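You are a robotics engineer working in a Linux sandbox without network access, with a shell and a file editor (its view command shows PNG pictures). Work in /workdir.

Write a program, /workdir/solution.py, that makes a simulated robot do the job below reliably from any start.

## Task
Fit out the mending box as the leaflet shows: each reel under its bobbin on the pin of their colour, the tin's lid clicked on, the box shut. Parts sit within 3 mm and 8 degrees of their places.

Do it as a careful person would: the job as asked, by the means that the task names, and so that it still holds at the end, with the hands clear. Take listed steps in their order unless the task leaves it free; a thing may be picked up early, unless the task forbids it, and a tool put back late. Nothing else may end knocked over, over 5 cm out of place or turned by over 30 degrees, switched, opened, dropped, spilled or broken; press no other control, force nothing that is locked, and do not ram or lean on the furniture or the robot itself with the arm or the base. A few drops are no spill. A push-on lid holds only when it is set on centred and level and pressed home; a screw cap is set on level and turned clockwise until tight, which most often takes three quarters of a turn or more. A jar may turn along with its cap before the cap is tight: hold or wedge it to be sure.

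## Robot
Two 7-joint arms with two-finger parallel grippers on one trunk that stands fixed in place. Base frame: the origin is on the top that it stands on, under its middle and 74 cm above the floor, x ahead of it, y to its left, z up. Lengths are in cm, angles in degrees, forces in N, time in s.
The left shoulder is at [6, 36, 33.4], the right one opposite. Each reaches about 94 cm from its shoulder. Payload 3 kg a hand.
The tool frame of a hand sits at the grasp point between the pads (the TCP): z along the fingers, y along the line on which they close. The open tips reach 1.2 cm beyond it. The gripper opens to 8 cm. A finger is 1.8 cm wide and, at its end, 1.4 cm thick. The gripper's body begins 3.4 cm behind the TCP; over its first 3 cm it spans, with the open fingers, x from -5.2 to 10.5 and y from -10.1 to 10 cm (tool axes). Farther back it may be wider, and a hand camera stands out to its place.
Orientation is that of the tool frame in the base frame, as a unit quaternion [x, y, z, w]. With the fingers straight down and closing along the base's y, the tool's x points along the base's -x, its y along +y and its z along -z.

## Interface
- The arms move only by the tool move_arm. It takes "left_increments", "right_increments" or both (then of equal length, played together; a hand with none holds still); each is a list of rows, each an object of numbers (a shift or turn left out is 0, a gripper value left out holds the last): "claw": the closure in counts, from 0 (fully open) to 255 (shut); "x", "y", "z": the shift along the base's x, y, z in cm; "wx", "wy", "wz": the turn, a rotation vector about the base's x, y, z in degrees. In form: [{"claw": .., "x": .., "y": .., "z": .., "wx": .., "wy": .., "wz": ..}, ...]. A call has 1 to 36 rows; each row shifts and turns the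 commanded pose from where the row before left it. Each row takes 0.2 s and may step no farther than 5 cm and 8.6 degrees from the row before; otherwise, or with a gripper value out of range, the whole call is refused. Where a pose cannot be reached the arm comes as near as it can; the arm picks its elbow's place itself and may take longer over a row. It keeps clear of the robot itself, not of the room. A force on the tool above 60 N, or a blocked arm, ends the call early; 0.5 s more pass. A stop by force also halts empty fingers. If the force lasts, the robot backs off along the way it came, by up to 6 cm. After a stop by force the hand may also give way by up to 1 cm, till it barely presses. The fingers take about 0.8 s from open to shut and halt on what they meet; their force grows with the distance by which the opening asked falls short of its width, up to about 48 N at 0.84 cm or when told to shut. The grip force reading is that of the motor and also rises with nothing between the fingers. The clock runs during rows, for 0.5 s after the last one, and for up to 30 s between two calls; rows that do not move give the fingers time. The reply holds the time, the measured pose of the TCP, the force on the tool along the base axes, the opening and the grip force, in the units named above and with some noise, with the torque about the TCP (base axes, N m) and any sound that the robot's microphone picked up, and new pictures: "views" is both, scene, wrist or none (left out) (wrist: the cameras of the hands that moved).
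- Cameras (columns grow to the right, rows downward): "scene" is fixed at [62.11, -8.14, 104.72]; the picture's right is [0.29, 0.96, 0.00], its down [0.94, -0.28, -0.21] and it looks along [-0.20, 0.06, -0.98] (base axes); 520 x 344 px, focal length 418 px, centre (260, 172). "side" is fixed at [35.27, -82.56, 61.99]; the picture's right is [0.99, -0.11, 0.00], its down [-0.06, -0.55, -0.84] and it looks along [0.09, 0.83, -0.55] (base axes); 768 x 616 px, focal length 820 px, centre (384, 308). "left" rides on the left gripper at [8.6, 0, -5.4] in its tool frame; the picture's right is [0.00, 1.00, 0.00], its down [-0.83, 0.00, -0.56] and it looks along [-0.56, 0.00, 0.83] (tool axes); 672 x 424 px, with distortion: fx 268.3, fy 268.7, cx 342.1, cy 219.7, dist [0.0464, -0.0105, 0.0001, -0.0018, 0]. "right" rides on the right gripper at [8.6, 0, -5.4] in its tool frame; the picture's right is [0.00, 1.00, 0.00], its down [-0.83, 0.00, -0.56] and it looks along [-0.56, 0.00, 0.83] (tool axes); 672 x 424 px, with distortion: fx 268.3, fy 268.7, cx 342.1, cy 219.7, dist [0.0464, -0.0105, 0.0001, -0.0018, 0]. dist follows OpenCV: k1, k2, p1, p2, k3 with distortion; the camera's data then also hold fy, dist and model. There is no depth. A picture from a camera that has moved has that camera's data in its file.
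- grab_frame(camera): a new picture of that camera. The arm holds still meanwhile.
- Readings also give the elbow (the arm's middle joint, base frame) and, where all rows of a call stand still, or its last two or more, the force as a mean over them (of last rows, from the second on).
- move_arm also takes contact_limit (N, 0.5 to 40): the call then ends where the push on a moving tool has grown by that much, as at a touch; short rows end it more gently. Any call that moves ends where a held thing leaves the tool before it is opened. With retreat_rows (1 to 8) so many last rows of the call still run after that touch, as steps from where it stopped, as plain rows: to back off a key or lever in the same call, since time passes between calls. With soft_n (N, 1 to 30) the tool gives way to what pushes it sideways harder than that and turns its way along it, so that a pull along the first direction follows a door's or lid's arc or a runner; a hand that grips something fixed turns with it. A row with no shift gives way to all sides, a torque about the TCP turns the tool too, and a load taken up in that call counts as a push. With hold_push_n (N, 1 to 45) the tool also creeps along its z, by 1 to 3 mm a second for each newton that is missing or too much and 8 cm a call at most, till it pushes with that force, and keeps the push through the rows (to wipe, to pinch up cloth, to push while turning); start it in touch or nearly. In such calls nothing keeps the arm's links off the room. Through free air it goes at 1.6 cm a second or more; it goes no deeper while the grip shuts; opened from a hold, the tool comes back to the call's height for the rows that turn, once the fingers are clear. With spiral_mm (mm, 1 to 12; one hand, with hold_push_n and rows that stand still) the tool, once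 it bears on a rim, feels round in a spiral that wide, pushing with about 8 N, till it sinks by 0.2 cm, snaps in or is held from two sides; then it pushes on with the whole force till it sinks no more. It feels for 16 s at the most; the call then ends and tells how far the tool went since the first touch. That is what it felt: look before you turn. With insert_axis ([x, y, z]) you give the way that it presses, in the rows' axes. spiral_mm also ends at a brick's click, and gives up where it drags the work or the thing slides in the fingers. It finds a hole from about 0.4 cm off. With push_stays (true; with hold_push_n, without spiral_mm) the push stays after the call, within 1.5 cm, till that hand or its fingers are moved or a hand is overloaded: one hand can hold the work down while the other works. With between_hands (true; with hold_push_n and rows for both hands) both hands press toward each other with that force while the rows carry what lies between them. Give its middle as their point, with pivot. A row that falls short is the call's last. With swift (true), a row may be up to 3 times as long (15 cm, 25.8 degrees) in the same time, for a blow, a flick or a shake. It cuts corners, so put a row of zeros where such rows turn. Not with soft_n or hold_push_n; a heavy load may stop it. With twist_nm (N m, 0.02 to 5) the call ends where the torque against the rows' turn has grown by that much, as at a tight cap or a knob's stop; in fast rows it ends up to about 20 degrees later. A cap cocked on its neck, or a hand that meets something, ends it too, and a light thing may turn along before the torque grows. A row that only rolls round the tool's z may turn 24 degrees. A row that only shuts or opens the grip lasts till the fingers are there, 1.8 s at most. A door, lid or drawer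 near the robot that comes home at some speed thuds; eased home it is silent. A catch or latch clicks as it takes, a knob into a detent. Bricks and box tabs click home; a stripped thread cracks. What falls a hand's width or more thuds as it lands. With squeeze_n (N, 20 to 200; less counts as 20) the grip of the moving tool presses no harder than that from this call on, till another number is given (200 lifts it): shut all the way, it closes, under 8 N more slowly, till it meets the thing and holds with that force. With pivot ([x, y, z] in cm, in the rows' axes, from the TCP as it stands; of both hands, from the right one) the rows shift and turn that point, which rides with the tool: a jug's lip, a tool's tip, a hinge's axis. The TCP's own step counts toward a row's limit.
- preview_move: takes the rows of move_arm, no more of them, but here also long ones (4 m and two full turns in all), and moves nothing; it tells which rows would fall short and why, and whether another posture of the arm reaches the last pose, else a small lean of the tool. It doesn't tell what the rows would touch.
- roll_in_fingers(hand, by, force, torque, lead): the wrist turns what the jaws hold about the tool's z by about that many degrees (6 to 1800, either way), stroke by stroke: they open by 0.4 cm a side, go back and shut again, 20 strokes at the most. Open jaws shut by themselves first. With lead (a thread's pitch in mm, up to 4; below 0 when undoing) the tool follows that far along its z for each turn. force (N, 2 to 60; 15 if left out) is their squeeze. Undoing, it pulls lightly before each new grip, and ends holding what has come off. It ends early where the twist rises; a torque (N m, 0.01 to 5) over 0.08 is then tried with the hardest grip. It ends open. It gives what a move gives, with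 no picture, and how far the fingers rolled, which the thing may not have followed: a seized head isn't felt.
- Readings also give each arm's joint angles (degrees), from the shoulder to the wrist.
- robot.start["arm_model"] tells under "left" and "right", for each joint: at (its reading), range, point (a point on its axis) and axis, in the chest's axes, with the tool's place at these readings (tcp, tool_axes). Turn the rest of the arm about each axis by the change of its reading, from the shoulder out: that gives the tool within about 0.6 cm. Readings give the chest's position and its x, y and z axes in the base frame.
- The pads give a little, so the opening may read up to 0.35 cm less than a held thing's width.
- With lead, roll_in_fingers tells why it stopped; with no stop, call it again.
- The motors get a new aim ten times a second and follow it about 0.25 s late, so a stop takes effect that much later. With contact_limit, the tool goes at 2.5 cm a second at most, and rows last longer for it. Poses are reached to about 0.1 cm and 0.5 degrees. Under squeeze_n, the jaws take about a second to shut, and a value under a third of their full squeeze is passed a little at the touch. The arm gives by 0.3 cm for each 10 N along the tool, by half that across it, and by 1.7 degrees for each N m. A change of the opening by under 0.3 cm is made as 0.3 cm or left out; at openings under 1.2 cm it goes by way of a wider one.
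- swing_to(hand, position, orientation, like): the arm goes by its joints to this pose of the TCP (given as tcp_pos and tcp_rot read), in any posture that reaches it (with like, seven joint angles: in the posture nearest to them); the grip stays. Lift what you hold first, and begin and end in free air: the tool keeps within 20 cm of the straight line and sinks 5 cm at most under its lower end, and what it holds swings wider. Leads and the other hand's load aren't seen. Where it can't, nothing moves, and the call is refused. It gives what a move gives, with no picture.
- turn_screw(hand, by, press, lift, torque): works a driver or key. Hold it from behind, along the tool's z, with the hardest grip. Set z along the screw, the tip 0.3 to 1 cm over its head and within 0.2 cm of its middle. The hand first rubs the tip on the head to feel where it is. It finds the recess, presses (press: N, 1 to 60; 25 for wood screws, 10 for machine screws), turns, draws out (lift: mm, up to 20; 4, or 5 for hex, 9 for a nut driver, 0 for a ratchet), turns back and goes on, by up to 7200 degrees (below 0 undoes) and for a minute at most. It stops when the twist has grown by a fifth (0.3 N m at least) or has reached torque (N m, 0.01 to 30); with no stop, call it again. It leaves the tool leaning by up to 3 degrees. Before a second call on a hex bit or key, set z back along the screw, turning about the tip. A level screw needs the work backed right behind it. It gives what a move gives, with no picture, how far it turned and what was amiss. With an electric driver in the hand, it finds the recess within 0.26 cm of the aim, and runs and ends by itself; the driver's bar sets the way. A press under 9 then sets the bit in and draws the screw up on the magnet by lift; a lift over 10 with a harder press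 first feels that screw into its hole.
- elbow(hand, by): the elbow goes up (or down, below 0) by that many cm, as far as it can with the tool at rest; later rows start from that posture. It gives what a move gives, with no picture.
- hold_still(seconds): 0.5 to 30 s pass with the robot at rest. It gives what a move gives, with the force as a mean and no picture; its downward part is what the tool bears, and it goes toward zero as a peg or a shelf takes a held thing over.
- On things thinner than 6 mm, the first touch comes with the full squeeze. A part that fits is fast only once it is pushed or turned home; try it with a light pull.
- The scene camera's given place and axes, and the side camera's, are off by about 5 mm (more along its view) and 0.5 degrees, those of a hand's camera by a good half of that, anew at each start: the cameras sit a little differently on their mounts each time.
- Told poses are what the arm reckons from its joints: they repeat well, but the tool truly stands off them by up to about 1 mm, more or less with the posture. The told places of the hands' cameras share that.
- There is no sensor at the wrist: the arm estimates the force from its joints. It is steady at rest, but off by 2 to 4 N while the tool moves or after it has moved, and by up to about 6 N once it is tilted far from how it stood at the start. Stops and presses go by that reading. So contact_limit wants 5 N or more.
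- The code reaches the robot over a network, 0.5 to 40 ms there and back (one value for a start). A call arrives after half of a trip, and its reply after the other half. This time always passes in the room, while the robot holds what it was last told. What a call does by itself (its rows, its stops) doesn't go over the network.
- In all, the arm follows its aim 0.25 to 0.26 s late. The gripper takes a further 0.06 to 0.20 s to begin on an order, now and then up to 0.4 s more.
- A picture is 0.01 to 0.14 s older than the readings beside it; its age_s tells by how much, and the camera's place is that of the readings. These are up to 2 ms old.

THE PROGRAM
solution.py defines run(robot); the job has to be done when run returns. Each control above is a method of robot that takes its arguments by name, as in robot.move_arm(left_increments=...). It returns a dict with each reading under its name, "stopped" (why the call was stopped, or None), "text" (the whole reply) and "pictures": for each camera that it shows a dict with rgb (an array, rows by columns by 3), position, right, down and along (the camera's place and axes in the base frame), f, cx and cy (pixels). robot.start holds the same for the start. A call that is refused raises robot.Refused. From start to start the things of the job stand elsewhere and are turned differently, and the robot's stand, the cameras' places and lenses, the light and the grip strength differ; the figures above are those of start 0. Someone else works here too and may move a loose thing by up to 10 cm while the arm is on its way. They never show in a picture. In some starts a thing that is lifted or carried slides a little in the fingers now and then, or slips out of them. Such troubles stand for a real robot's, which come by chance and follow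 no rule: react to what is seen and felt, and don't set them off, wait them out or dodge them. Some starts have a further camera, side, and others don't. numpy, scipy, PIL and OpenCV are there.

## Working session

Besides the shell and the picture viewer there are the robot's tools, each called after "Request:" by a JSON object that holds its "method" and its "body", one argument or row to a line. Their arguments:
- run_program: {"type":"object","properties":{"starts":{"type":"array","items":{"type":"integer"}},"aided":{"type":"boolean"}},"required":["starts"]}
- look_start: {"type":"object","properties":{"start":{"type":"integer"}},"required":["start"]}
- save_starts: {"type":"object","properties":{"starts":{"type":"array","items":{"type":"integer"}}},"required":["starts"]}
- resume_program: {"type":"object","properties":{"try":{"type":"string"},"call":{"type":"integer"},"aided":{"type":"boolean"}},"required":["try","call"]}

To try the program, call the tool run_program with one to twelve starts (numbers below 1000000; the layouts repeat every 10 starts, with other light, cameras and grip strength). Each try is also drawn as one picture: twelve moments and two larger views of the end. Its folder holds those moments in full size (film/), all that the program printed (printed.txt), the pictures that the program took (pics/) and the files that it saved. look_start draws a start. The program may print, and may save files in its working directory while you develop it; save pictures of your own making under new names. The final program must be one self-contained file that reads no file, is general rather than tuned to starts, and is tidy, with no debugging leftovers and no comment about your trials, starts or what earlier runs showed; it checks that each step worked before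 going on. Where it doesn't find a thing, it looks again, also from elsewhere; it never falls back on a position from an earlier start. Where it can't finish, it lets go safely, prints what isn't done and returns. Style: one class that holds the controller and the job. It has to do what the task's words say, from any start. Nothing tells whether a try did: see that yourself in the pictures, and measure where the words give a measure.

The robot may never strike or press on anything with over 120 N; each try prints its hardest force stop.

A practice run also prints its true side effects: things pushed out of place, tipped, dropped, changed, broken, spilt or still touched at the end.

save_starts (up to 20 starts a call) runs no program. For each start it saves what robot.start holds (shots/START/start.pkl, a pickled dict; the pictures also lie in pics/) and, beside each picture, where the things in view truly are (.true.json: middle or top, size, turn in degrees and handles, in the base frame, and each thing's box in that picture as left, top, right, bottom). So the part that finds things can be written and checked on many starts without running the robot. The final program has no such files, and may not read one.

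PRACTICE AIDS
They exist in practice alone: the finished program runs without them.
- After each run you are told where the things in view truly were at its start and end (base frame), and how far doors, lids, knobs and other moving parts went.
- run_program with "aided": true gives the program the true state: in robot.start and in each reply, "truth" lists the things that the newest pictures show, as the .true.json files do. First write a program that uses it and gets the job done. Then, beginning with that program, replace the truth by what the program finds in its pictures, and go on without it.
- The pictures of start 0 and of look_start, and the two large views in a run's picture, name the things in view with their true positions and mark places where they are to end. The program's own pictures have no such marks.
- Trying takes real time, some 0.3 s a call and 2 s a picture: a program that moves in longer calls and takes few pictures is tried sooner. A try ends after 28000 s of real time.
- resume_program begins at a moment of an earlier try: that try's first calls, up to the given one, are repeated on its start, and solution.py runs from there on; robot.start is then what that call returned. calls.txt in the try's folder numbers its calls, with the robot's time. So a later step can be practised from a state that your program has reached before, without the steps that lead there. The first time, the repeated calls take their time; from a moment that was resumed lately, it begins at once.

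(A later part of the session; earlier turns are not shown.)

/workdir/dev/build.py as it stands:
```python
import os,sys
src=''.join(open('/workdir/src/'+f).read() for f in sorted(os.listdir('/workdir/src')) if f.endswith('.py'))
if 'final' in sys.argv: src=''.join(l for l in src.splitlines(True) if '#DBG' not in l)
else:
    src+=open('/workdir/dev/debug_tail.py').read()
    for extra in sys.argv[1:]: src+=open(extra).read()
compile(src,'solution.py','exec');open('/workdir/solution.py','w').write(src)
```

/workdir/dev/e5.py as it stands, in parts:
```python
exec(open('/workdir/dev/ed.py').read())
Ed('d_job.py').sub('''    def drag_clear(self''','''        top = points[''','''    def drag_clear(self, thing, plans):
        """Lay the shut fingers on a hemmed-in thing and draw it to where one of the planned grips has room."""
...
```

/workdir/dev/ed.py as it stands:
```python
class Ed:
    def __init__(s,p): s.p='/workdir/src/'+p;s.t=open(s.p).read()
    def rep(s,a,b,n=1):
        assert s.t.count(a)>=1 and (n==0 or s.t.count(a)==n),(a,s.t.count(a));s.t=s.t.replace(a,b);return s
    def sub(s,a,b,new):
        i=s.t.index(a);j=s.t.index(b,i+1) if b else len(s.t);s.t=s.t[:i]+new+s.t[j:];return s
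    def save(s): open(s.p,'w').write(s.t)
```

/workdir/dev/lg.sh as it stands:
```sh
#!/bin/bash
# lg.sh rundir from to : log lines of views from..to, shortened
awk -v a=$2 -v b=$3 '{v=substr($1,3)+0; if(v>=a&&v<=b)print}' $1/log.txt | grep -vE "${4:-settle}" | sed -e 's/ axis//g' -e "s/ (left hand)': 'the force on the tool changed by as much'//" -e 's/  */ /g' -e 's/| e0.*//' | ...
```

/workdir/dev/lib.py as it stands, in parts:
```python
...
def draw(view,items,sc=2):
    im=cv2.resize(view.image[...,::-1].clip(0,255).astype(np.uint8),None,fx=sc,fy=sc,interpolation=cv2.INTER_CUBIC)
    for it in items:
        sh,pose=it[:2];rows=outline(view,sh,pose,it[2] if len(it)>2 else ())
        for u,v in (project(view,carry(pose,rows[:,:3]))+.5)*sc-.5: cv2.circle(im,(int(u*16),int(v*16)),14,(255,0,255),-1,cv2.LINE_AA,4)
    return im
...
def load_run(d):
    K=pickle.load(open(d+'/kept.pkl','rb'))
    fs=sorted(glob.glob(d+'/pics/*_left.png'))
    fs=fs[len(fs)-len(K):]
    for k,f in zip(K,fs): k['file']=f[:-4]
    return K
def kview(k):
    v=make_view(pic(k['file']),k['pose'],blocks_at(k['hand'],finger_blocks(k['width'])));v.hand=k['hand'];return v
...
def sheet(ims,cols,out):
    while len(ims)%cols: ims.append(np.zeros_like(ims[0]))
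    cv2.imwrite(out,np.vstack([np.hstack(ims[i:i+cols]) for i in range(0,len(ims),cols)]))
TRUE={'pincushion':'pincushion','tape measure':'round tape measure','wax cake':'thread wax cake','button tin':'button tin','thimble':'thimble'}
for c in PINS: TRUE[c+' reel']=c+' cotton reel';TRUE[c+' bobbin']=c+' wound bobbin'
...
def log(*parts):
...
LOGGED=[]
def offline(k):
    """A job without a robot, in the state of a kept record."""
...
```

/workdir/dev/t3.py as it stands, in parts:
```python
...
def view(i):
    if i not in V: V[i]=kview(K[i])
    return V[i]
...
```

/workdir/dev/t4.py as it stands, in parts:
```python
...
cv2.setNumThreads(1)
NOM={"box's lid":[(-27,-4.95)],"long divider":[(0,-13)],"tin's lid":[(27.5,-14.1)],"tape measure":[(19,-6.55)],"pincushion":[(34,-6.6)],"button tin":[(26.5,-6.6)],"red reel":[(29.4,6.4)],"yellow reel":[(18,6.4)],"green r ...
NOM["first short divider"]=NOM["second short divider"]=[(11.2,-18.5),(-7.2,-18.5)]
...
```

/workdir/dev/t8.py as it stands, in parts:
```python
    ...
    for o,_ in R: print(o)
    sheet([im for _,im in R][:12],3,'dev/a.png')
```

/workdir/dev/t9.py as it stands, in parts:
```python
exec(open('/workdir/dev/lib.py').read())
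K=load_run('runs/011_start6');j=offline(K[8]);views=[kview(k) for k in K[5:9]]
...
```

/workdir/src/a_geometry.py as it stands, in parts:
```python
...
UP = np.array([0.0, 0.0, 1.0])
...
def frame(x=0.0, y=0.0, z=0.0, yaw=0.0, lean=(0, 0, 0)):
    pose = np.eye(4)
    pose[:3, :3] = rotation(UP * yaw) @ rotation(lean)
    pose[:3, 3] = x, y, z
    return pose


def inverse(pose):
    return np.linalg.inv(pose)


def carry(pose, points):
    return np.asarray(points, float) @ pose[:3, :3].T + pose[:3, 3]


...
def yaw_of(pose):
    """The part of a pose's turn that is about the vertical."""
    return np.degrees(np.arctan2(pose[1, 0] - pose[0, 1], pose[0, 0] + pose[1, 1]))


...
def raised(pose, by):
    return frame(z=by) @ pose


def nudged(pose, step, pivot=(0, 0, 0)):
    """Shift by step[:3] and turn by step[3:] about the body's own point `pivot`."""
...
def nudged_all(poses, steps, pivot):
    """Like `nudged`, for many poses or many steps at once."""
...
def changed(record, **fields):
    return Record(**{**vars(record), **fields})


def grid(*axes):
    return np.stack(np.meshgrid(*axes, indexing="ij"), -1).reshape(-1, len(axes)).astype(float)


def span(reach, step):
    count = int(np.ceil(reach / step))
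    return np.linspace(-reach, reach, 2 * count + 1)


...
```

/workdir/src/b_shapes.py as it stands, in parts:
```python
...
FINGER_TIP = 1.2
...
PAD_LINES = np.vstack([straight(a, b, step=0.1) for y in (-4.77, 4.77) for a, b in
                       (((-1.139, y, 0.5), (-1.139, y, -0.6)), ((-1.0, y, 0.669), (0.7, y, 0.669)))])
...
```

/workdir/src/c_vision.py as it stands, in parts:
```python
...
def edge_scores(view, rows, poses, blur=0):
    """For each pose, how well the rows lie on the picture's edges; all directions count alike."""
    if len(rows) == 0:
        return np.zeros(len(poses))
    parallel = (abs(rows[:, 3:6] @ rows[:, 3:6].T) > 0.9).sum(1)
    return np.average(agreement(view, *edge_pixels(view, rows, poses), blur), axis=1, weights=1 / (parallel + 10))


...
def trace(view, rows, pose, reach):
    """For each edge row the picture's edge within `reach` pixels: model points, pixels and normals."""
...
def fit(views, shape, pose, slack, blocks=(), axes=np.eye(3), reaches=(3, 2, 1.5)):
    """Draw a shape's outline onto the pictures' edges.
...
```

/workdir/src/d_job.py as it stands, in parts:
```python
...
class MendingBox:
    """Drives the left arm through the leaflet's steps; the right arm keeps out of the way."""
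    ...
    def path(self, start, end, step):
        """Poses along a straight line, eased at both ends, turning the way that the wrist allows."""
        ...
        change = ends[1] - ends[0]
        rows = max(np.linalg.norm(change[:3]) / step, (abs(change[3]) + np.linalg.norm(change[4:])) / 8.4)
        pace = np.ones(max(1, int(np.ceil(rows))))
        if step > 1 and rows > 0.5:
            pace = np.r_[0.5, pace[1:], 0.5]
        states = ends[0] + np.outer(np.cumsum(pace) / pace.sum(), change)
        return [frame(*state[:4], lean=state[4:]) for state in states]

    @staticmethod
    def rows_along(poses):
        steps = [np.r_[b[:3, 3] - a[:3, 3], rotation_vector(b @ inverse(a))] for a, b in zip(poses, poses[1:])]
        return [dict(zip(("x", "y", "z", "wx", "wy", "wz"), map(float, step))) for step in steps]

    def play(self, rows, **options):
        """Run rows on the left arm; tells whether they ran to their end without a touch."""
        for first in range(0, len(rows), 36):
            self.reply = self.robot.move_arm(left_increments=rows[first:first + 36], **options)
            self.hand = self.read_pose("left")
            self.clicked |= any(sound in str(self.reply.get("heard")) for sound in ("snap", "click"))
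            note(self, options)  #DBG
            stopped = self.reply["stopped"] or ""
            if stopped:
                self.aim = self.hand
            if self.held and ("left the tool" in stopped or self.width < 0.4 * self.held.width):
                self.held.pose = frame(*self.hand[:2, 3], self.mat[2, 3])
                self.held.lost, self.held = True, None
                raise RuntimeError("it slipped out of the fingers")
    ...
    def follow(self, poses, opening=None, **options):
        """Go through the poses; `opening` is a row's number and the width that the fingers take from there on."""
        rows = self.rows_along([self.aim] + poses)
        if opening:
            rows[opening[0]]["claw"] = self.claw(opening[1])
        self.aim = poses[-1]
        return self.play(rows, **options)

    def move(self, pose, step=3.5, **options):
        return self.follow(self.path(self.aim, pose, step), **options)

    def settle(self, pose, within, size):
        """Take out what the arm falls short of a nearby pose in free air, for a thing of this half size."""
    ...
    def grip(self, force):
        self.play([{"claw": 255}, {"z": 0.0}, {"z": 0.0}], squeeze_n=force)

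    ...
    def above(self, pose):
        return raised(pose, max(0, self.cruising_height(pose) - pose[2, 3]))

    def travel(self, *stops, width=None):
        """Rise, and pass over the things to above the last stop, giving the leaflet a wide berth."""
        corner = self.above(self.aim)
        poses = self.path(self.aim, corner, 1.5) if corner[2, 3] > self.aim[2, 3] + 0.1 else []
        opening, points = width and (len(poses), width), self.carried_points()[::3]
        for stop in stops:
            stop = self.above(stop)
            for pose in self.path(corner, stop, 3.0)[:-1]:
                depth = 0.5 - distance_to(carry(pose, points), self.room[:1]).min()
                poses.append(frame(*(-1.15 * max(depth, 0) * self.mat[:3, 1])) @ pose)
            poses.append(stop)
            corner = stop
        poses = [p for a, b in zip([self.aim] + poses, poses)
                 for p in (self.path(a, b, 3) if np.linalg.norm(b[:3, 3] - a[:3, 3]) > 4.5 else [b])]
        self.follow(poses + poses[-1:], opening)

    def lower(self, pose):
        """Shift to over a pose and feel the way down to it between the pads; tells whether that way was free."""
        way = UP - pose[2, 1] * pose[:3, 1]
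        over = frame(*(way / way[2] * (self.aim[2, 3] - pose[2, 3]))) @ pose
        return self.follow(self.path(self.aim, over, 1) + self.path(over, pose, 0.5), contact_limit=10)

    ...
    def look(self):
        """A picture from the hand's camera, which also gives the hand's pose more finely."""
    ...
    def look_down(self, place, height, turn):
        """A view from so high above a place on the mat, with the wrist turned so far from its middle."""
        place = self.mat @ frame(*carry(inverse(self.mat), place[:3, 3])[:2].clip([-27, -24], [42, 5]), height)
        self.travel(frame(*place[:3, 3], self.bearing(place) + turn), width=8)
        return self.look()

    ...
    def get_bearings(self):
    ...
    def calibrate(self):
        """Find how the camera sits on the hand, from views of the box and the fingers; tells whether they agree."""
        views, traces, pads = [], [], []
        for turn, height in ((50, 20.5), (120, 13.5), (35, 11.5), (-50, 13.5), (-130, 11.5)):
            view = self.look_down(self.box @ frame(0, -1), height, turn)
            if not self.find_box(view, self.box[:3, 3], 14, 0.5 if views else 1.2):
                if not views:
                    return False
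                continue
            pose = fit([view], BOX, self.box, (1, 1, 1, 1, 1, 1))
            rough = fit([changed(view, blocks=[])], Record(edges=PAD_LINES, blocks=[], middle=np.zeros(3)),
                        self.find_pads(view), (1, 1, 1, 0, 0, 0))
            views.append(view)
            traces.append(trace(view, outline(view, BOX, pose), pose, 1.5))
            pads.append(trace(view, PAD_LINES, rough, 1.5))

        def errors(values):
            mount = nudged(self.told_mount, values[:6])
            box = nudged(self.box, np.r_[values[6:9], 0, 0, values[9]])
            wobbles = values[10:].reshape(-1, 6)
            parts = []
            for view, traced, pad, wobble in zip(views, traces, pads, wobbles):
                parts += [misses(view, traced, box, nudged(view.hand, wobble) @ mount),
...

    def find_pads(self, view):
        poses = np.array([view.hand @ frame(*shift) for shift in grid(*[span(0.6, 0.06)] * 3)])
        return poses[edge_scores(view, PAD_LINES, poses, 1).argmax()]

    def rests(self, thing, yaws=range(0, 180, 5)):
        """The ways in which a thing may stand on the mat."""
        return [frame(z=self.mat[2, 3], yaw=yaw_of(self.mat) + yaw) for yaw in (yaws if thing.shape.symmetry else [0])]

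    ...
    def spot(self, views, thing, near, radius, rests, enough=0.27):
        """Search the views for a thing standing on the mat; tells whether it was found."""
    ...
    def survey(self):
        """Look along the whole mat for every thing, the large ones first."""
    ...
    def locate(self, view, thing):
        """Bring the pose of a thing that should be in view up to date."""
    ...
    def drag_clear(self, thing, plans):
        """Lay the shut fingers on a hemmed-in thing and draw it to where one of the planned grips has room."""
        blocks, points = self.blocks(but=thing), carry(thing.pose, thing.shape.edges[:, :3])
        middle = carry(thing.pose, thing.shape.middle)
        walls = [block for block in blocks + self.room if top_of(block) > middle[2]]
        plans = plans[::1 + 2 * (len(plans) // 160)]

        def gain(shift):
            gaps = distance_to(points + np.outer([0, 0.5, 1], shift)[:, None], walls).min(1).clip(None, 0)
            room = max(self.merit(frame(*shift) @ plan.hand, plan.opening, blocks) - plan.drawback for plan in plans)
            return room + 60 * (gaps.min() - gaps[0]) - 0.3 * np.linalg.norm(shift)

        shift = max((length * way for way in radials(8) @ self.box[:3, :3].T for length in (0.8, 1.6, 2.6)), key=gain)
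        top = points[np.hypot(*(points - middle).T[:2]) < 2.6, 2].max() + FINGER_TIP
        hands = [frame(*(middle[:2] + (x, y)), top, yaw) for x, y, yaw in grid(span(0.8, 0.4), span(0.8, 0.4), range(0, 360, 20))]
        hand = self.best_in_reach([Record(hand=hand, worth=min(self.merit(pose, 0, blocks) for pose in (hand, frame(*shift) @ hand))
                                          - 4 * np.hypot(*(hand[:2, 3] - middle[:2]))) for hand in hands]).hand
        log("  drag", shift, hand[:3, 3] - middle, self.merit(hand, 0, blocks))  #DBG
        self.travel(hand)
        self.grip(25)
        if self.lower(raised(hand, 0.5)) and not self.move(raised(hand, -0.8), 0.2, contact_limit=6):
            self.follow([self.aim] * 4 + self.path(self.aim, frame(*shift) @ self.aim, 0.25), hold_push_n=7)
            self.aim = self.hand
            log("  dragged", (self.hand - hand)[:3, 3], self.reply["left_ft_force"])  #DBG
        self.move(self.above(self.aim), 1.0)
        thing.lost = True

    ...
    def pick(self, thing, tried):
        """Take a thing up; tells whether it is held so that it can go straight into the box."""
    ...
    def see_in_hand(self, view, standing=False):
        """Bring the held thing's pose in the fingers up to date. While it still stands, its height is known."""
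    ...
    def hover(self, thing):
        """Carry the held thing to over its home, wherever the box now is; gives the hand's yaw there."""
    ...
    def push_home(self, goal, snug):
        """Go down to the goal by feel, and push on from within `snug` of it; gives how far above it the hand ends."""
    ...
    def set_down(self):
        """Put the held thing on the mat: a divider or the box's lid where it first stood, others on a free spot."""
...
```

```bash
cd /workdir && grep -h SLID runs/012_start2[145]/log.txt runs/012_start30/log.txt | sed -e 's/ axis//g' -e 's/  */ /g' | cut -c1-170; cat > dev/t10.py <<'EOF'
exec(open('/workdir/dev/lib.py').read())
ims=[]
for d,ids in (('runs/012_start26',(0,1)),('runs/012_start28',(0,))):
    K=load_run(d)
    for i in ids:
        v=kview(K[i]);sh=Record(edges=PAD_LINES,blocks=[],middle=np.zeros(3));p0=MendingBox.find_pads(None,v)
        p=fit([changed(v,blocks=[])],sh,p0,(1,1,1,0,0,0));print((inverse(v.hand)@p0)[:3,3],(inverse(v.hand)@p)[:3,3],K[i]['width'])
        ims.append(draw(changed(v,blocks=[]),[(sh,p)],3)[3*280:3*380,3*150:3*540])
sheet(ims,1,'dev/a.png')
EOF
python3 dev/t10.py
```

```text
[v123] in hand e0.33 c0.94 [ 0.02 -0. -1.33] yaw 110.0 [-0. -0.] | SLID e0.69 c0.94 [ 0.03 -0. -1.25] yaw 110.0 [ 0.2 -0. ]
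[v102] in hand e0.34 c0.84 [-0.07 -0.01 -1.92] yaw 90.0 [0. 0.] | SLID e0.44 c0.86 [-0.19 -0.01 -1.89] yaw 90.0 [2.9 0.1]
[v78] in hand e0.42 c0.95 [-0.01 -0. -1.4 ] yaw 90.0 [-0.3 0. ] | SLID e0.55 c0.95 [ 0.48 -0. -1.68] yaw 90.0 [-4.5 0. ]
[v85] in hand e0.46 c0.96 [ 0. -0.01 -1.39] yaw 90.0 [ 0.1 -0. ] | SLID e0.58 c0.99 [ 0.5 -0.01 -1.69] yaw 90.0 [-4. -0.]
[v93] in hand e0.13 c0.36 [-0.06 0. -1.93] yaw 100.0 [-0. -0.1] | SLID e0.42 c0.36 [-0.13 0.01 -2.23] yaw 100.0 [ 1.2 -0. ]
[v102] in hand e0.31 c0.75 [-0.07 -0. -1.93] yaw 100.0 [-0.1 -0. ] | SLID e0.48 c0.73 [-0.14 0. -1.91] yaw 100.0 [ 2.4 -0. ]
[0.36 0.12 0.48] [0.4  0.14 0.49] 8.0
[ 0.18 -0.    0.6 ] [ 0.18 -0.    0.62] 8.0
[-0.24 -0.06  0.6 ] [-0.21 -0.06  0.6 ] 8.01
```

View /workdir/dev/a.png

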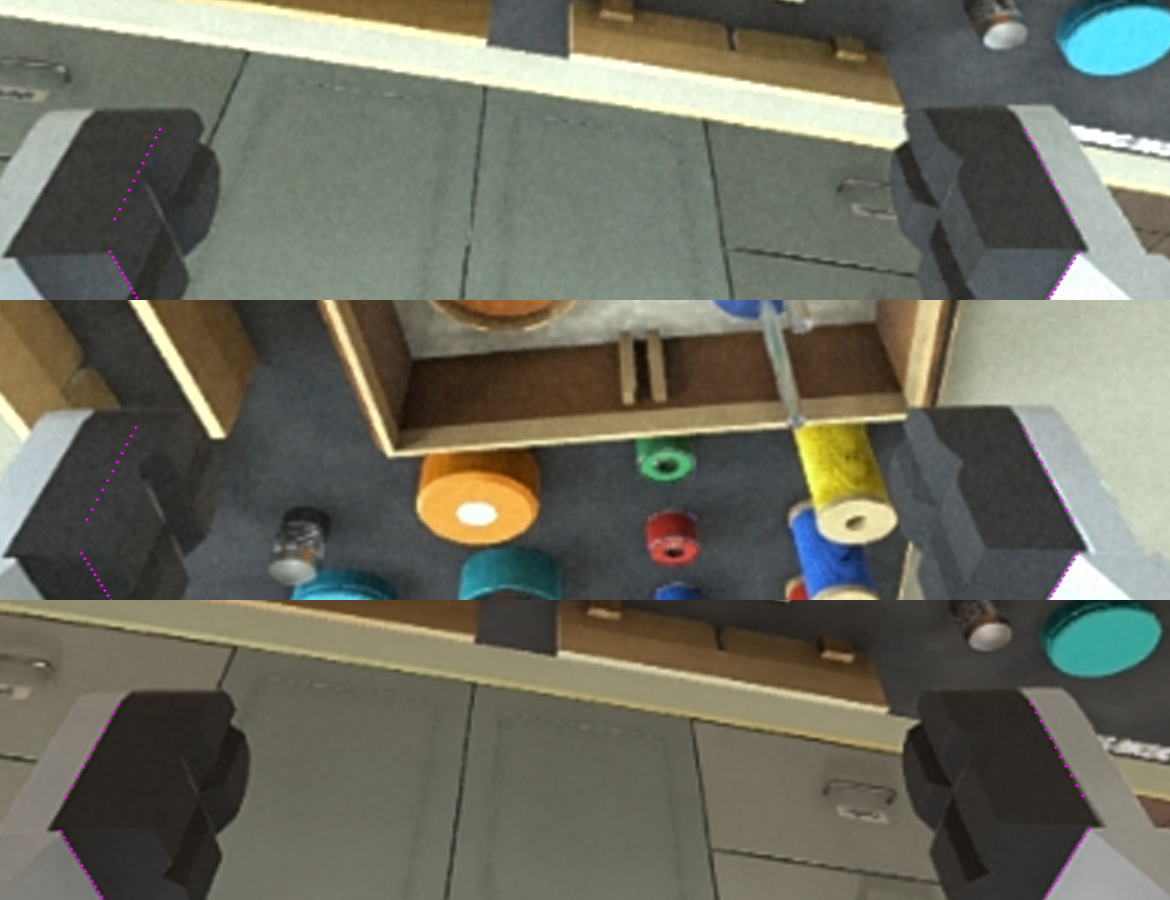

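```bash
cd /workdir && X="spot|there\?|place yaw|grasp worth 4.[67]|NOTE|in hand"; dev/lg.sh runs/012_start31 139 175 "$X" | cut -c1-110; for d in runs/012_start2[0124579] runs/012_start30 runs/006_start*; do echo -n "${d#runs/}: "; sed -n "/== box's lid/,\$p" $d/log.txt | grep -E "inserted|pushed" | sed 's/.*\(inserted\|pushed\) \[\([^]]*\)\].*/\2;/' | tr -s ' ' | tr '\n' ' '; echo; done
```

```text
[v139] track box 767 e0.62 c0.00 [ 0.07 -0.01 -0. ] yaw 0.0 [0. 0.]
[v139] == box's lid 530.60
[v140] locate e0.73 c0.99 [ 0.02 0.01 -0.02] yaw 0.1 [0. 0.] still 0.70
[v141] low 197 e0.64 c0.99 [0. 0.01 0.01] yaw 0.0 [0. 0.]
[v141] settle [ 0. 0.03 -0.04] [ 0.21 0.05 -0.06]
[v141] gripped 2.96 21.80 [ 0. 0. -4.71]
[v143] track box 172 e0.63 c0.00 [-0.06 -0.02 0.01] yaw 0.0 [0. 0.]
[v144] settle [ 0.07 -0.04 0.05] [ 0.03 -0.05 0.01]
[v144] settle [-0.05 0.06 0.01] [-0.01 0.05 0.05]
[v144] settle [-0.05 0.04 0.01] [-0.01 0.05 0.05]
[v144] inserted [ 0.06 -0.05 0.72] [-1.6, 0.9, 0.9] 2.96
[v146] track box 173 e0.63 c0.00 [-0.05 -0.01 0.06] yaw -0.0 [0. 0.]
[v147] settle [0.08 0.02 0.06] [ 0.04 -0.01 -0.3 ]
[v147] settle [-0.02 0.03 0.02] [-0.03 0.12 0.27]
[v147] settle [-0.02 0.03 -0.03] [-0.03 0.12 0.27]
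[v147] inserted [ 0.08 -0.04 0.65] [-1.6, 1.1, 0.8] 2.96
[v149] track box 171 e0.53 c0.00 [-0.06 0.03 0.05] yaw 0.0 [0. 0.]
[v150] settle [ 0.07 -0.03 0.12] [-0.07 -0.15 0.05]
[v150] settle [-0.03 0.11 0.06] [-0. -0.07 0.1 ]
[v150] settle [-0.02 -0.04 -0.03] [-0. -0.07 0.1 ]
[v150] inserted [-0.02 -0.05 0.63] [-0.6, 1.8, -0.4] 2.96
[v152] track box 174 e0.56 c0.00 [0. 0. 0.01] yaw -0.0 [0. 0.]
[v153] settle [ 0.07 -0.04 0.06] [-0.1 -0.16 -0.16]
[v153] settle [-0.03 0.04 -0.03] [0.15 0.44 0.28]
[v153] settle [0.07 0.04 0.02] [ 0.29 -0.13 -0.23]
[v153] inserted [-0.04 -0.07 0.63] [-1.8, 3.0, -0.3] 2.96
[v154] TROUBLE it did not go into its place
[v154] == box's lid 586.40
[v155] settle [-0.02 -0.04 -0.02] [ 0.12 -0.08 0.19]
[v155] inserted [0.07 0.08 0.04] [-1.0, 2.0, 0.6] 2.96
[v156] track box 693 e0.53 c0.00 [ 0.14 0.01 -0.11] yaw -0.0 [0. 0.]
[v160] seek box's lid 0.72 e0.73 c1.00 [-27.1 -5.09 0.03] yaw 88.0 [0.1 0.1] tilt 0.11
[v161] locate e0.75 c0.99 [ 0.02 0.01 -0.03] yaw 0.1 [0. 0.] still 0.68
[v162] low 195 e0.58 c0.99 [0. 0.01 0.01] yaw -0.0 [-0. -0.1]
[v162] settle [ 0.04 -0.03 0.01] [-0.18 -0.26 -0.04]
[v162] gripped 2.98 22.00 [-0.06 0. -4.76]
[v164] track box 166 e0.63 c0.00 [-0.02 -0.04 -0.03] yaw 0.0 [0. 0.]
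[v165] settle [ 0.09 -0.06 0.08] [-0.28 -0.08 0.21]
[v165] settle [-0.03 0.07 0.04] [0.15 0.14 0.34]
[v165] settle [-0.01 -0.03 -0.01] [ 0.15 0.14 -0.17]
[v165] inserted [-0.02 0. 0.05] [-1.1, 0.9, 1.1] 2.96
[v167] result 223 e0.62 c0.99 [-0.03 0.01 0.05] yaw -0.2 [0. 0.1]
012_start20:  0.03 -0.04 0.04; 
012_start21: 0.01 0.02 0.01; 
012_start22: -0. 0. -0.02; 
012_start24:  0.09 -0.02 0.58;  0. -0.06 -0. ; 
012_start25: -0.01 -0. 0.01; 
012_start27: 
012_start29: -0. -0.01 0.04; 
012_start30: -0.01 -0.01 0.03; 
006_start10: 0.02 0.04 0.08; 
006_start11: -0.08 -0.07 0.06; 
006_start12: 
006_start13: -0.02 -0.02 0.04; 
006_start14: 0.01 0.01 0.02; 
006_start15:  0.03 -0.06 0.02; 
006_start4: 
006_start5: -0. -0. 0.04; 
006_start6:  0.01 -0. -0.08; 
006_start7: -0.04 0.04 0.17; -0. -0.01 0.06; 
006_start8:  0.02 0.01 -0.02; 
006_start9: 0.03 0.02 0.02; 
```

```bash
cd /workdir && cat > dev/e6.py <<'EOF'
exec(open('/workdir/dev/ed.py').read())
Ed('d_job.py').sub('''    def find_pads(self''','''    def rests(''','''    @staticmethod
    def trace_pads(view):
        """The lines of the open fingers' pads in a view, wherever the camera sits on its mount."""
        pose = view.hand
        for reach, step, blur in ((1.6, 0.1, 2), (0.2, 0.04, 1)):
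            poses = pose @ nudged_all(np.eye(4), grid(*[span(reach, step)] * 3, [0], [0], [0]), np.zeros(3))
            pose = poses[edge_scores(view, PAD_LINES, poses, blur).argmax()]
        pads = Record(edges=PAD_LINES, blocks=[], middle=np.zeros(3))
        return trace(view, PAD_LINES, fit([changed(view, blocks=[])], pads, pose, (1, 1, 1, 0, 0, 0)), 1.5)

''').rep('''            rough = fit([changed(view, blocks=[])], Record(edges=PAD_LINES, blocks=[], middle=np.zeros(3)),
                        self.find_pads(view), (1, 1, 1, 0, 0, 0))
''','').rep("pads.append(trace(view, PAD_LINES, rough, 1.5))","pads.append(self.trace_pads(view))").rep('''        self.follow(poses + poses[-1:], opening)
''','''        self.follow(poses + poses[-1:], opening)
        self.aim = self.hand
''').save()
EOF
python3 dev/e6.py
cat > dev/t10.py <<'EOF'
exec(open('/workdir/dev/lib.py').read())
for d in sorted(glob.glob('runs/012_*')):
    K=load_run(d);j=offline(K[8]);j.told_mount=j.mount=K[0]['told_mount'];j.box=K[0]['box'];it=iter(K[:5]);j.look_down=lambda *a:kview(next(it));LOGGED.clear()
    print(d[9:],j.calibrate(),LOGGED[-2][12:],LOGGED[-1].split('wobble')[0],LOGGED[-1][-20:])
EOF
python3 dev/t10.py
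cat > dev/x_lid.py <<'EOF'


def _truth(self, name):
    T = self.reply.get("truth") or []
    T = T["things"] if isinstance(T, dict) else T
    return [np.array(t["centre"]) for t in T if t["name"] == name]


def _run(self):
    self.get_bearings()
    self.survey()
    T = {t.name: t for t in self.things}
    thing = T["box's lid"]
    self.pick(thing, [])
    for method in ("spiral", "dip"):
        for off in ((0.2, 0, 0, 0), (0, 0.2, 0, 0), (-0.2, -0.2, 0, 0.4), (0.15, -0.15, 0, -0.6)):
            yaw = self.hover(thing)
            goal = self.goal(self.box @ thing.home, yaw) @ frame(*off)
            if method == "spiral":
                self.lower(raised(goal, 1.05))
                self.settle(raised(goal, 1.0), 0.06, 12)
                first = self.push_home(goal, 0)
                if first > 0.3:
                    try:
                        self.play([{"z": 0.0}] * 3, hold_push_n=8, spiral_mm=5)
                    except RuntimeError as e:
                        log("ERR", e)
                    log("TEXT", self.reply["text"][-500:].replace("\n", " | "))
                    self.aim = self.hand
            else:
                corner = self.in_hand[:3, 3] - [8.3, 12.8, 0]

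                def dipped(inward, height, rise):
                    turn = np.degrees(rise / 25.6) * goal[:3, 0] - np.degrees(rise / 16.6) * goal[:3, 1]
                    return nudged(goal, np.r_[inward * (goal[:3, 0] + goal[:3, 1]) + height * UP, turn], corner)
                self.lower(dipped(-0.35, 1.0, 0.8))
                self.settle(dipped(-0.35, 1.0, 0.8), 0.06, 12)
                stops = [self.aim, dipped(-0.35, 0.2, 0.8), dipped(0.2, 0.2, 0.8), dipped(0.22, 0.2, 0.4), dipped(0.22, 0.2, 0)]
                first = self.follow([pose for a, b in zip(stops, stops[1:]) for pose in self.path(a, b, 0.25)], contact_limit=14)
                self.aim = self.hand
            self.move(raised(self.aim, -1.0), 0.25, contact_limit=8)
            log("RESULT", method, off, first, (inverse(goal) @ self.hand)[:3, 3])
            self.see_in_hand(self.look())
            self.move(self.above(self.aim), 1.0)
    self.set_down()
    for name, true in (("tape measure", "round tape measure"), ("green bobbin", "green wound bobbin")):
        thing = T[name]
        for k, (width, lean, push) in enumerate(((0, (0, 0, 0), 7), (0, (0, 0, 0), 14), (0, (0, 20, 0), 7), (0, (0, -20, 0), 7))):
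            self.locate(self.look_down(thing.pose, 10, 0), thing)
            before = thing.pose
            hand = frame(*carry(thing.pose, (0, 0, thing.shape.height)), yaw_of(self.mat) - 90, lean) @ frame(-0.9 * np.sign(lean[1]), 0, FINGER_TIP)
            shift = 1.5 * (-1) ** k * self.mat[:3, 1]
            self.travel(hand)
            self.grip(25)
            self.lower(raised(hand, 0.5))
            self.move(raised(hand, -0.8), 0.2, contact_limit=6)
            self.follow([self.aim] * 6 + self.path(self.aim, frame(*shift) @ self.aim, 0.25), hold_push_n=push)
            self.aim, force = self.hand, self.reply["left_ft_force"]
            self.move(self.above(self.aim), 1.0)
            self.spot([self.look_down(thing.pose, 10, 0)], thing, thing.pose, 6, self.rests(thing))
            log("RESULT drag", name, lean, push, (inverse(self.mat) @ (thing.pose - before))[:3, 3], np.array(force) @ self.mat[:3, :3])


MendingBox.run = _run
EOF
python3 dev/build.py dev/x_lid.py
```

```text
Traceback (most recent call last):
  File "/workdir/dev/t10.py", line 3, in <module>
    K=load_run(d);j=offline(K[8]);j.told_mount=j.mount=K[0]['told_mount'];j.box=K[0]['box'];it=iter(K[:5]);j.look_down=lambda *a:kview(next(it));LOGGED.clear()
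                    ~~~~~~~^^^^^^
  File "<string>", line 66, in offline
  File "<string>", line 1058, in lay_out_room
TypeError: drum() takes 5 positional arguments but 6 were given
```

Request:
{"method": "run_program", "body": {
  "starts": [27,31,6],
  "aided": true
}}

```text
start 27: the program crashed; ended at 140 s after 52 calls; force stops 0; side effects: mb lid is still touched; picture: runs/013_start27/film.png
truly, at the start (base frame, cm): long divider middle [45.3, -6.4, 2.0], turned 40.0 degrees; short divider middle [43.3, -15.2, 2.0], turned 40.0 degrees; short divider middle [57.5, -3.5, 2.0], turned 40.0 degrees; red cotton reel middle [55.5, 27.4, 2.3], turned 40.0 degrees; red wound bobbin middle [54.9, 19.2, 1.1], turned 40.0 degrees; yellow cotton reel middle [46.7, 20.1, 2.3], turned 40.0 degrees; yellow wound bobbin middle [63.7, 26.4, 1.1], turned 40.0 degrees; green cotton reel middle [59.9, 31.1, 2.3], turned 40.0 degrees; green wound bobbin middle [50.6, 15.5, 1.1], turned 40.0 degrees; blue cotton reel middle [51.1, 23.8, 2.3], turned 40.0 degrees; blue wound bobbin middle [59.3, 22.8, 1.1], turned 40.0 degrees; pincushion middle [67.3, 20.3, 2.3], turned 40.0 degrees; round tape measure middle [55.8, 10.8, 1.4], turned 40.0 degrees; thread wax cake middle [72.1, 14.6, 1.4], turned 40.0 degrees; button tin middle [61.6, 15.6, 1.7], turned 40.0 degrees; thimble middle [62.5, 6.6, 1.6], turned 40.0 degrees
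truly, at the end (base frame, cm): long divider middle [45.3, -6.4, 2.0], turned 40.0 degrees; short divider middle [43.3, -15.2, 2.0], turned 40.0 degrees; short divider middle [57.5, -3.5, 2.0], turned 40.0 degrees; red cotton reel middle [55.5, 27.4, 2.3], turned 40.0 degrees; red wound bobbin middle [54.9, 19.1, 1.1], turned 40.0 degrees; yellow cotton reel middle [46.7, 20.1, 2.3], turned 40.0 degrees; yellow wound bobbin middle [63.7, 26.4, 1.1], turned 40.0 degrees; green cotton reel middle [59.9, 31.0, 2.3], turned 40.0 degrees; green wound bobbin middle [50.6, 15.5, 1.1], turned 40.0 degrees; blue cotton reel middle [51.1, 23.8, 2.3], turned 40.0 degrees; blue wound bobbin middle [59.3, 22.8, 1.1], turned 40.0 degrees; pincushion middle [67.3, 20.3, 2.3], turned 40.0 degrees; round tape measure middle [55.8, 10.8, 1.4], turned 40.0 degrees; thread wax cake middle [72.1, 14.6, 1.4], turned 40.0 degrees; button tin middle [61.6, 15.6, 1.7], turned 40.0 degrees; thimble middle [62.5, 6.6, 1.6], turned 40.0 degrees
Traceback (most recent call last):
  File "solution.py", line 1641, in run
    MendingBox(robot).run()
    ~~~~~~~~~~~~~~~~~~~~~^^
  File "solution.py", line 1697, in _run
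    yaw = self.hover(thing)
  File "solution.py", line 1414, in hover
    raise RuntimeError("the box is no longer where it was")
RuntimeError: the box is no longer where it was

start 31: the program ran to its end; ended at 330 s after 195 calls; force stops 0; side effects: none; picture: runs/013_start31/film.png
truly, at the start (base frame, cm): long divider middle [44.9, -5.7, 2.1], turned 40.0 degrees; short divider middle [42.9, -14.6, 2.1], turned 40.0 degrees; short divider middle [57.1, -2.8, 2.1], turned 40.0 degrees; red cotton reel middle [55.0, 28.1, 2.4], turned 40.0 degrees; red wound bobbin middle [54.5, 19.8, 1.2], turned 40.0 degrees; yellow cotton reel middle [46.3, 20.8, 2.4], turned 40.0 degrees; yellow wound bobbin middle [63.3, 27.1, 1.2], turned 40.0 degrees; green cotton reel middle [59.4, 31.7, 2.4], turned 40.0 degrees; green wound bobbin middle [50.1, 16.2, 1.2], turned 40.0 degrees; blue cotton reel middle [50.7, 24.4, 2.4], turned 40.0 degrees; blue wound bobbin middle [58.9, 23.5, 1.2], turned 40.0 degrees; pincushion middle [66.9, 21.0, 2.3], turned 40.0 degrees; round tape measure middle [55.4, 11.4, 1.5], turned 40.0 degrees; thread wax cake middle [71.7, 15.3, 1.5], turned 40.0 degrees; button tin middle [61.1, 16.2, 1.7], turned 40.0 degrees; thimble middle [62.1, 7.3, 1.7], turned 40.0 degrees
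truly, at the end (base frame, cm): long divider middle [44.9, -5.7, 2.1], turned 40.0 degrees; short divider middle [42.9, -14.6, 2.1], turned 40.0 degrees; short divider middle [57.1, -2.8, 2.1], turned 40.0 degrees; red cotton reel middle [55.0, 28.1, 2.4], turned 40.0 degrees; red wound bobbin middle [54.5, 19.8, 1.2], turned 40.0 degrees; yellow cotton reel middle [46.3, 20.8, 2.4], turned 40.0 degrees; yellow wound bobbin middle [63.3, 27.1, 1.2], turned 40.0 degrees; green cotton reel middle [59.4, 31.7, 2.4], turned 40.0 degrees; green wound bobbin middle [50.5, 15.7, 1.2], turned 39.0 degrees; blue cotton reel middle [50.7, 24.4, 2.4], turned 40.0 degrees; blue wound bobbin middle [58.9, 23.5, 1.2], turned 40.0 degrees; pincushion middle [66.9, 21.0, 2.3], turned 40.0 degrees; round tape measure middle [54.7, 12.4, 1.5], turned 40.0 degrees; thread wax cake middle [71.7, 15.3, 1.5], turned 40.0 degrees; button tin middle [61.1, 16.2, 1.7], turned 40.0 degrees; thimble middle [62.1, 7.3, 1.7], turned 40.0 degrees

start 6: the program ran to its end; ended at 338 s after 185 calls; force stops 0; side effects: none; picture: runs/013_start6/film.png
truly, at the start (base frame, cm): long divider middle [51.0, -2.9, 1.8], turned 42.0 degrees; short divider middle [49.3, -11.8, 1.8], turned 42.0 degrees; short divider middle [63.0, 0.5, 1.8], turned 42.0 degrees; red cotton reel middle [59.8, 31.3, 2.1], turned 42.0 degrees; red wound bobbin middle [59.6, 23.0, 0.9], turned 42.0 degrees; yellow cotton reel middle [51.4, 23.7, 2.1], turned 42.0 degrees; yellow wound bobbin middle [68.1, 30.6, 0.9], turned 42.0 degrees; green cotton reel middle [64.1, 35.1, 2.1], turned 42.0 degrees; green wound bobbin middle [55.4, 19.2, 0.9], turned 42.0 degrees; blue cotton reel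 middle [55.6, 27.5, 2.1], turned 42.0 degrees; blue wound bobbin middle [63.9, 26.8, 0.9], turned 42.0 degrees; pincushion middle [71.9, 24.7, 2.1], turned 42.0 degrees; round tape measure middle [60.8, 14.7, 1.2], turned 42.0 degrees; thread wax cake middle [77.0, 19.1, 1.2], turned 42.0 degrees; button tin middle [66.4, 19.7, 1.5], turned 42.0 degrees; thimble middle [67.7, 10.8, 1.4], turned 42.0 degrees
truly, at the end (base frame, cm): long divider middle [51.0, -2.9, 1.8], turned 42.0 degrees; short divider middle [49.3, -11.8, 1.8], turned 42.0 degrees; short divider middle [63.0, 0.5, 1.8], turned 42.0 degrees; red cotton reel middle [59.9, 31.3, 2.1], turned 42.0 degrees; red wound bobbin middle [59.6, 23.0, 0.9], turned 42.0 degrees; yellow cotton reel middle [51.4, 23.7, 2.1], turned 42.0 degrees; yellow wound bobbin middle [68.1, 30.6, 0.9], turned 42.0 degrees; green cotton reel middle [64.1, 35.1, 2.1], turned 42.0 degrees; green wound bobbin middle [55.3, 19.6, 0.9], turned 42.0 degrees; blue cotton reel middle [55.6, 27.5, 2.1], turned 42.0 degrees; blue wound bobbin middle [63.9, 26.8, 0.9], turned 42.0 degrees; pincushion middle [72.0, 24.7, 2.1], turned 42.0 degrees; round tape measure middle [61.1, 14.7, 1.2], turned 42.0 degrees; thread wax cake middle [77.0, 19.1, 1.2], turned 42.0 degrees; button tin middle [66.4, 19.7, 1.5], turned 42.0 degrees; thimble middle [67.7, 10.8, 1.4], turned 42.0 degrees
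```

```bash
cd /workdir && ls && ls runs | tail -30 && grep -E "RESULT|TEXT|ERR" runs/013_*/log.txt | cut -c1-330
```

```text
data
dev
old
pics
runs
shots
solution.py
src
start0
008_start1
008_start10
008_start3
008_start6
008_start8
009_start2
010_start0
010_start1
010_start2
010_start3
010_start4
011_start0
011_start1
011_start5
011_start6
012_start20
012_start21
012_start22
012_start23
012_start24
012_start25
012_start26
012_start27
012_start28
012_start29
012_start30
012_start31
013_start27
013_start31
013_start6
runs/013_start27/log.txt:[v12] TEXT 001, 0.0] | right_ft_force: [1.1, 0.5, -0.7] | right_mean force: [1.2, 0.51, -0.6] | right_wrist_torque: [-0.03, 0.08, -0.01] | right_gripper_width: 8.0 | right_grasp_force: 0.0 | right_joint angles: [-6.5, -25.3, -9.9, 143.0, -4.7, 62.0, 16.6] | right_elbow: [-0.3, -36.69, 65.39] | left joint
runs/013_start27/log.txt:[v12] RESULT spiral (0.2, 0, 0, 0) 0.36 [-0.11 -0.57 -0.06]
runs/013_start27/log.txt:[v14] TEXT 01, 0.0] | right_ft_force: [1.2, 0.2, -0.1] | right_mean force: [1.27, 0.36, -0.08] | right_wrist_torque: [-0.02, 0.1, 0.03] | right_gripper_width: 8.0 | right_grasp_force: 0.0 | right_joint angles: [-6.6, -25.3, -9.9, 143.0, -4.6, 62.0, 16.6] | right_elbow: [-0.3, -36.69, 65.39] | left joints
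runs/013_start27/log.txt:[v14] RESULT spiral (0, 0.2, 0, 0) 0.32 [-0.51 -0.82 -0.04]
runs/013_start31/log.txt:[v12] RESULT spiral (0.2, 0, 0, 0) 0.02 [-0.09 -0.02 -0.  ]
runs/013_start31/log.txt:[v14] RESULT spiral (0, 0.2, 0, 0) 0.04 [ 0.02 -0.11  0.01]
runs/013_start31/log.txt:[v16] RESULT spiral (-0.2, -0.2, 0, 0.4) 0.30 [0.05 0.02 0.02]
runs/013_start31/log.txt:[v18] TEXT 1] | right_ft_force: [-1.6, -0.4, -1.9] | right_mean force: [-1.64, -0.37, -1.95] | right_wrist_torque: [0.06, -0.16, 0.01] | right_gripper_width: 8.0 | right_grasp_force: 0.1 | right_joint angles: [-5.2, -25.3, -10.9, 142.9, -5.3, 62.2, 17.4] | right_elbow: [-0.3, -37.0, 65.41] | left joints 
runs/013_start31/log.txt:[v18] RESULT spiral (0.15, -0.15, 0, -0.6) 0.52 [-0.34 -0.43  0.02]
runs/013_start31/log.txt:[v20] RESULT dip (0.2, 0, 0, 0) False [0.11 0.11 0.69]
runs/013_start31/log.txt:[v22] RESULT dip (0, 0.2, 0, 0) False [0.08 0.12 0.69]
runs/013_start31/log.txt:[v26] RESULT dip (-0.2, -0.2, 0, 0.4) False [0.17 0.14 0.73]
runs/013_start31/log.txt:[v28] RESULT dip (0.15, -0.15, 0, -0.6) True [0.16 0.13 0.2 ]
runs/013_start31/log.txt:[v32] RESULT drag tape measure (0, 0, 0) 7 [-0.02  1.14  0.02] [-0.9 -4.2  8.3]
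runs/013_start31/log.txt:[v34] RESULT drag tape measure (0, 0, 0) 14 [ 0.11 -1.2   0.02] [ 0.13 11.23 13.8 ]
runs/013_start31/log.txt:[v36] RESULT drag tape measure (0, 20, 0) 7 [-0.02  1.44 -0.01] [-1.97 -1.74  5.1 ]
runs/013_start31/log.txt:[v38] RESULT drag tape measure (0, -20, 0) 7 [ 0.01 -0.28  0.  ] [0.8  4.54 3.6 ]
runs/013_start31/log.txt:[v40] RESULT drag green bobbin (0, 0, 0) 7 [-0.14  1.29  0.02] [ 2.58 -3.46  6.7 ]
runs/013_start31/log.txt:[v42] RESULT drag green bobbin (0, 0, 0) 14 [ 0.19 -1.29  0.01] [ 1.06  7.19 12.4 ]
runs/013_start31/log.txt:[v44] RESULT drag green bobbin (0, 20, 0) 7 [ 0.04  0.99 -0.  ] [-0.69 -1.77  5.8 ]
runs/013_start31/log.txt:[v46] RESULT drag green bobbin (0, -20, 0) 7 [-0.07 -1.49 -0.  ] [0.61 5.88 4.7 ]
runs/013_start6/log.txt:[v12] RESULT spiral (0.2, 0, 0, 0) 0.27 [-0.03 -0.03  0.27]
runs/013_start6/log.txt:[v14] RESULT spiral (0, 0.2, 0, 0) -0.04 [-0.03 -0.03 -0.05]
runs/013_start6/log.txt:[v16] RESULT spiral (-0.2, -0.2, 0, 0.4) 0.19 [0.08 0.09 0.09]
runs/013_start6/log.txt:[v18] TEXT 002] | right_ft_force: [-0.4, 0.5, -0.3] | right_mean force: [-0.45, 0.46, -0.27] | right_wrist_torque: [-0.07, 0.14, 0.28] | right_gripper_width: 7.99 | right_grasp_force: 0.1 | right_joint angles: [-4.4, -25.3, -11.8, 142.8, -5.6, 62.3, 17.5] | right_elbow: [-0.3, -37.2, 65.39] | left joints 
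runs/013_start6/log.txt:[v18] RESULT spiral (0.15, -0.15, 0, -0.6) 0.32 [-0.73  0.34 -0.08]
runs/013_start6/log.txt:[v20] RESULT dip (0.2, 0, 0, 0) True [0.21 0.2  0.21]
runs/013_start6/log.txt:[v22] RESULT dip (0, 0.2, 0, 0) True [0.31 0.12 0.63]
runs/013_start6/log.txt:[v24] RESULT dip (-0.2, -0.2, 0, 0.4) True [0.14 0.19 0.26]
runs/013_start6/log.txt:[v26] RESULT dip (0.15, -0.15, 0, -0.6) True [0.23 0.2  0.32]
runs/013_start6/log.txt:[v30] RESULT drag tape measure (0, 0, 0) 7 [ 0.12  1.35 -0.01] [-0.95 -3.59  5.1 ]
runs/013_start6/log.txt:[v32] RESULT drag tape measure (0, 0, 0) 14 [-0.01 -1.4  -0.01] [-1.48  3.89 15.  ]
runs/013_start6/log.txt:[v34] RESULT drag tape measure (0, 20, 0) 7 [ 0.07  1.38 -0.04] [-1.91 -4.07  5.3 ]
runs/013_start6/log.txt:[v36] RESULT drag tape measure (0, -20, 0) 7 [ 0.04 -1.54 -0.01] [-1.17  0.79  5.2 ]
runs/013_start6/log.txt:[v38] RESULT drag green bobbin (0, 0, 0) 7 [0.05 1.16 0.  ] [-1.19 -5.66  7.9 ]
runs/013_start6/log.txt:[v40] RESULT drag green bobbin (0, 0, 0) 14 [ 0.1  -1.14 -0.  ] [ 0.28  8.09 13.7 ]
runs/013_start6/log.txt:[v42] RESULT drag green bobbin (0, 20, 0) 7 [ 0.05  0.77 -0.  ] [-1.89 -3.14  7.2 ]
runs/013_start6/log.txt:[v44] RESULT drag green bobbin (0, -20, 0) 7 [ 0.06 -0.47 -0.  ] [-1.66 -0.79  5.2 ]
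```

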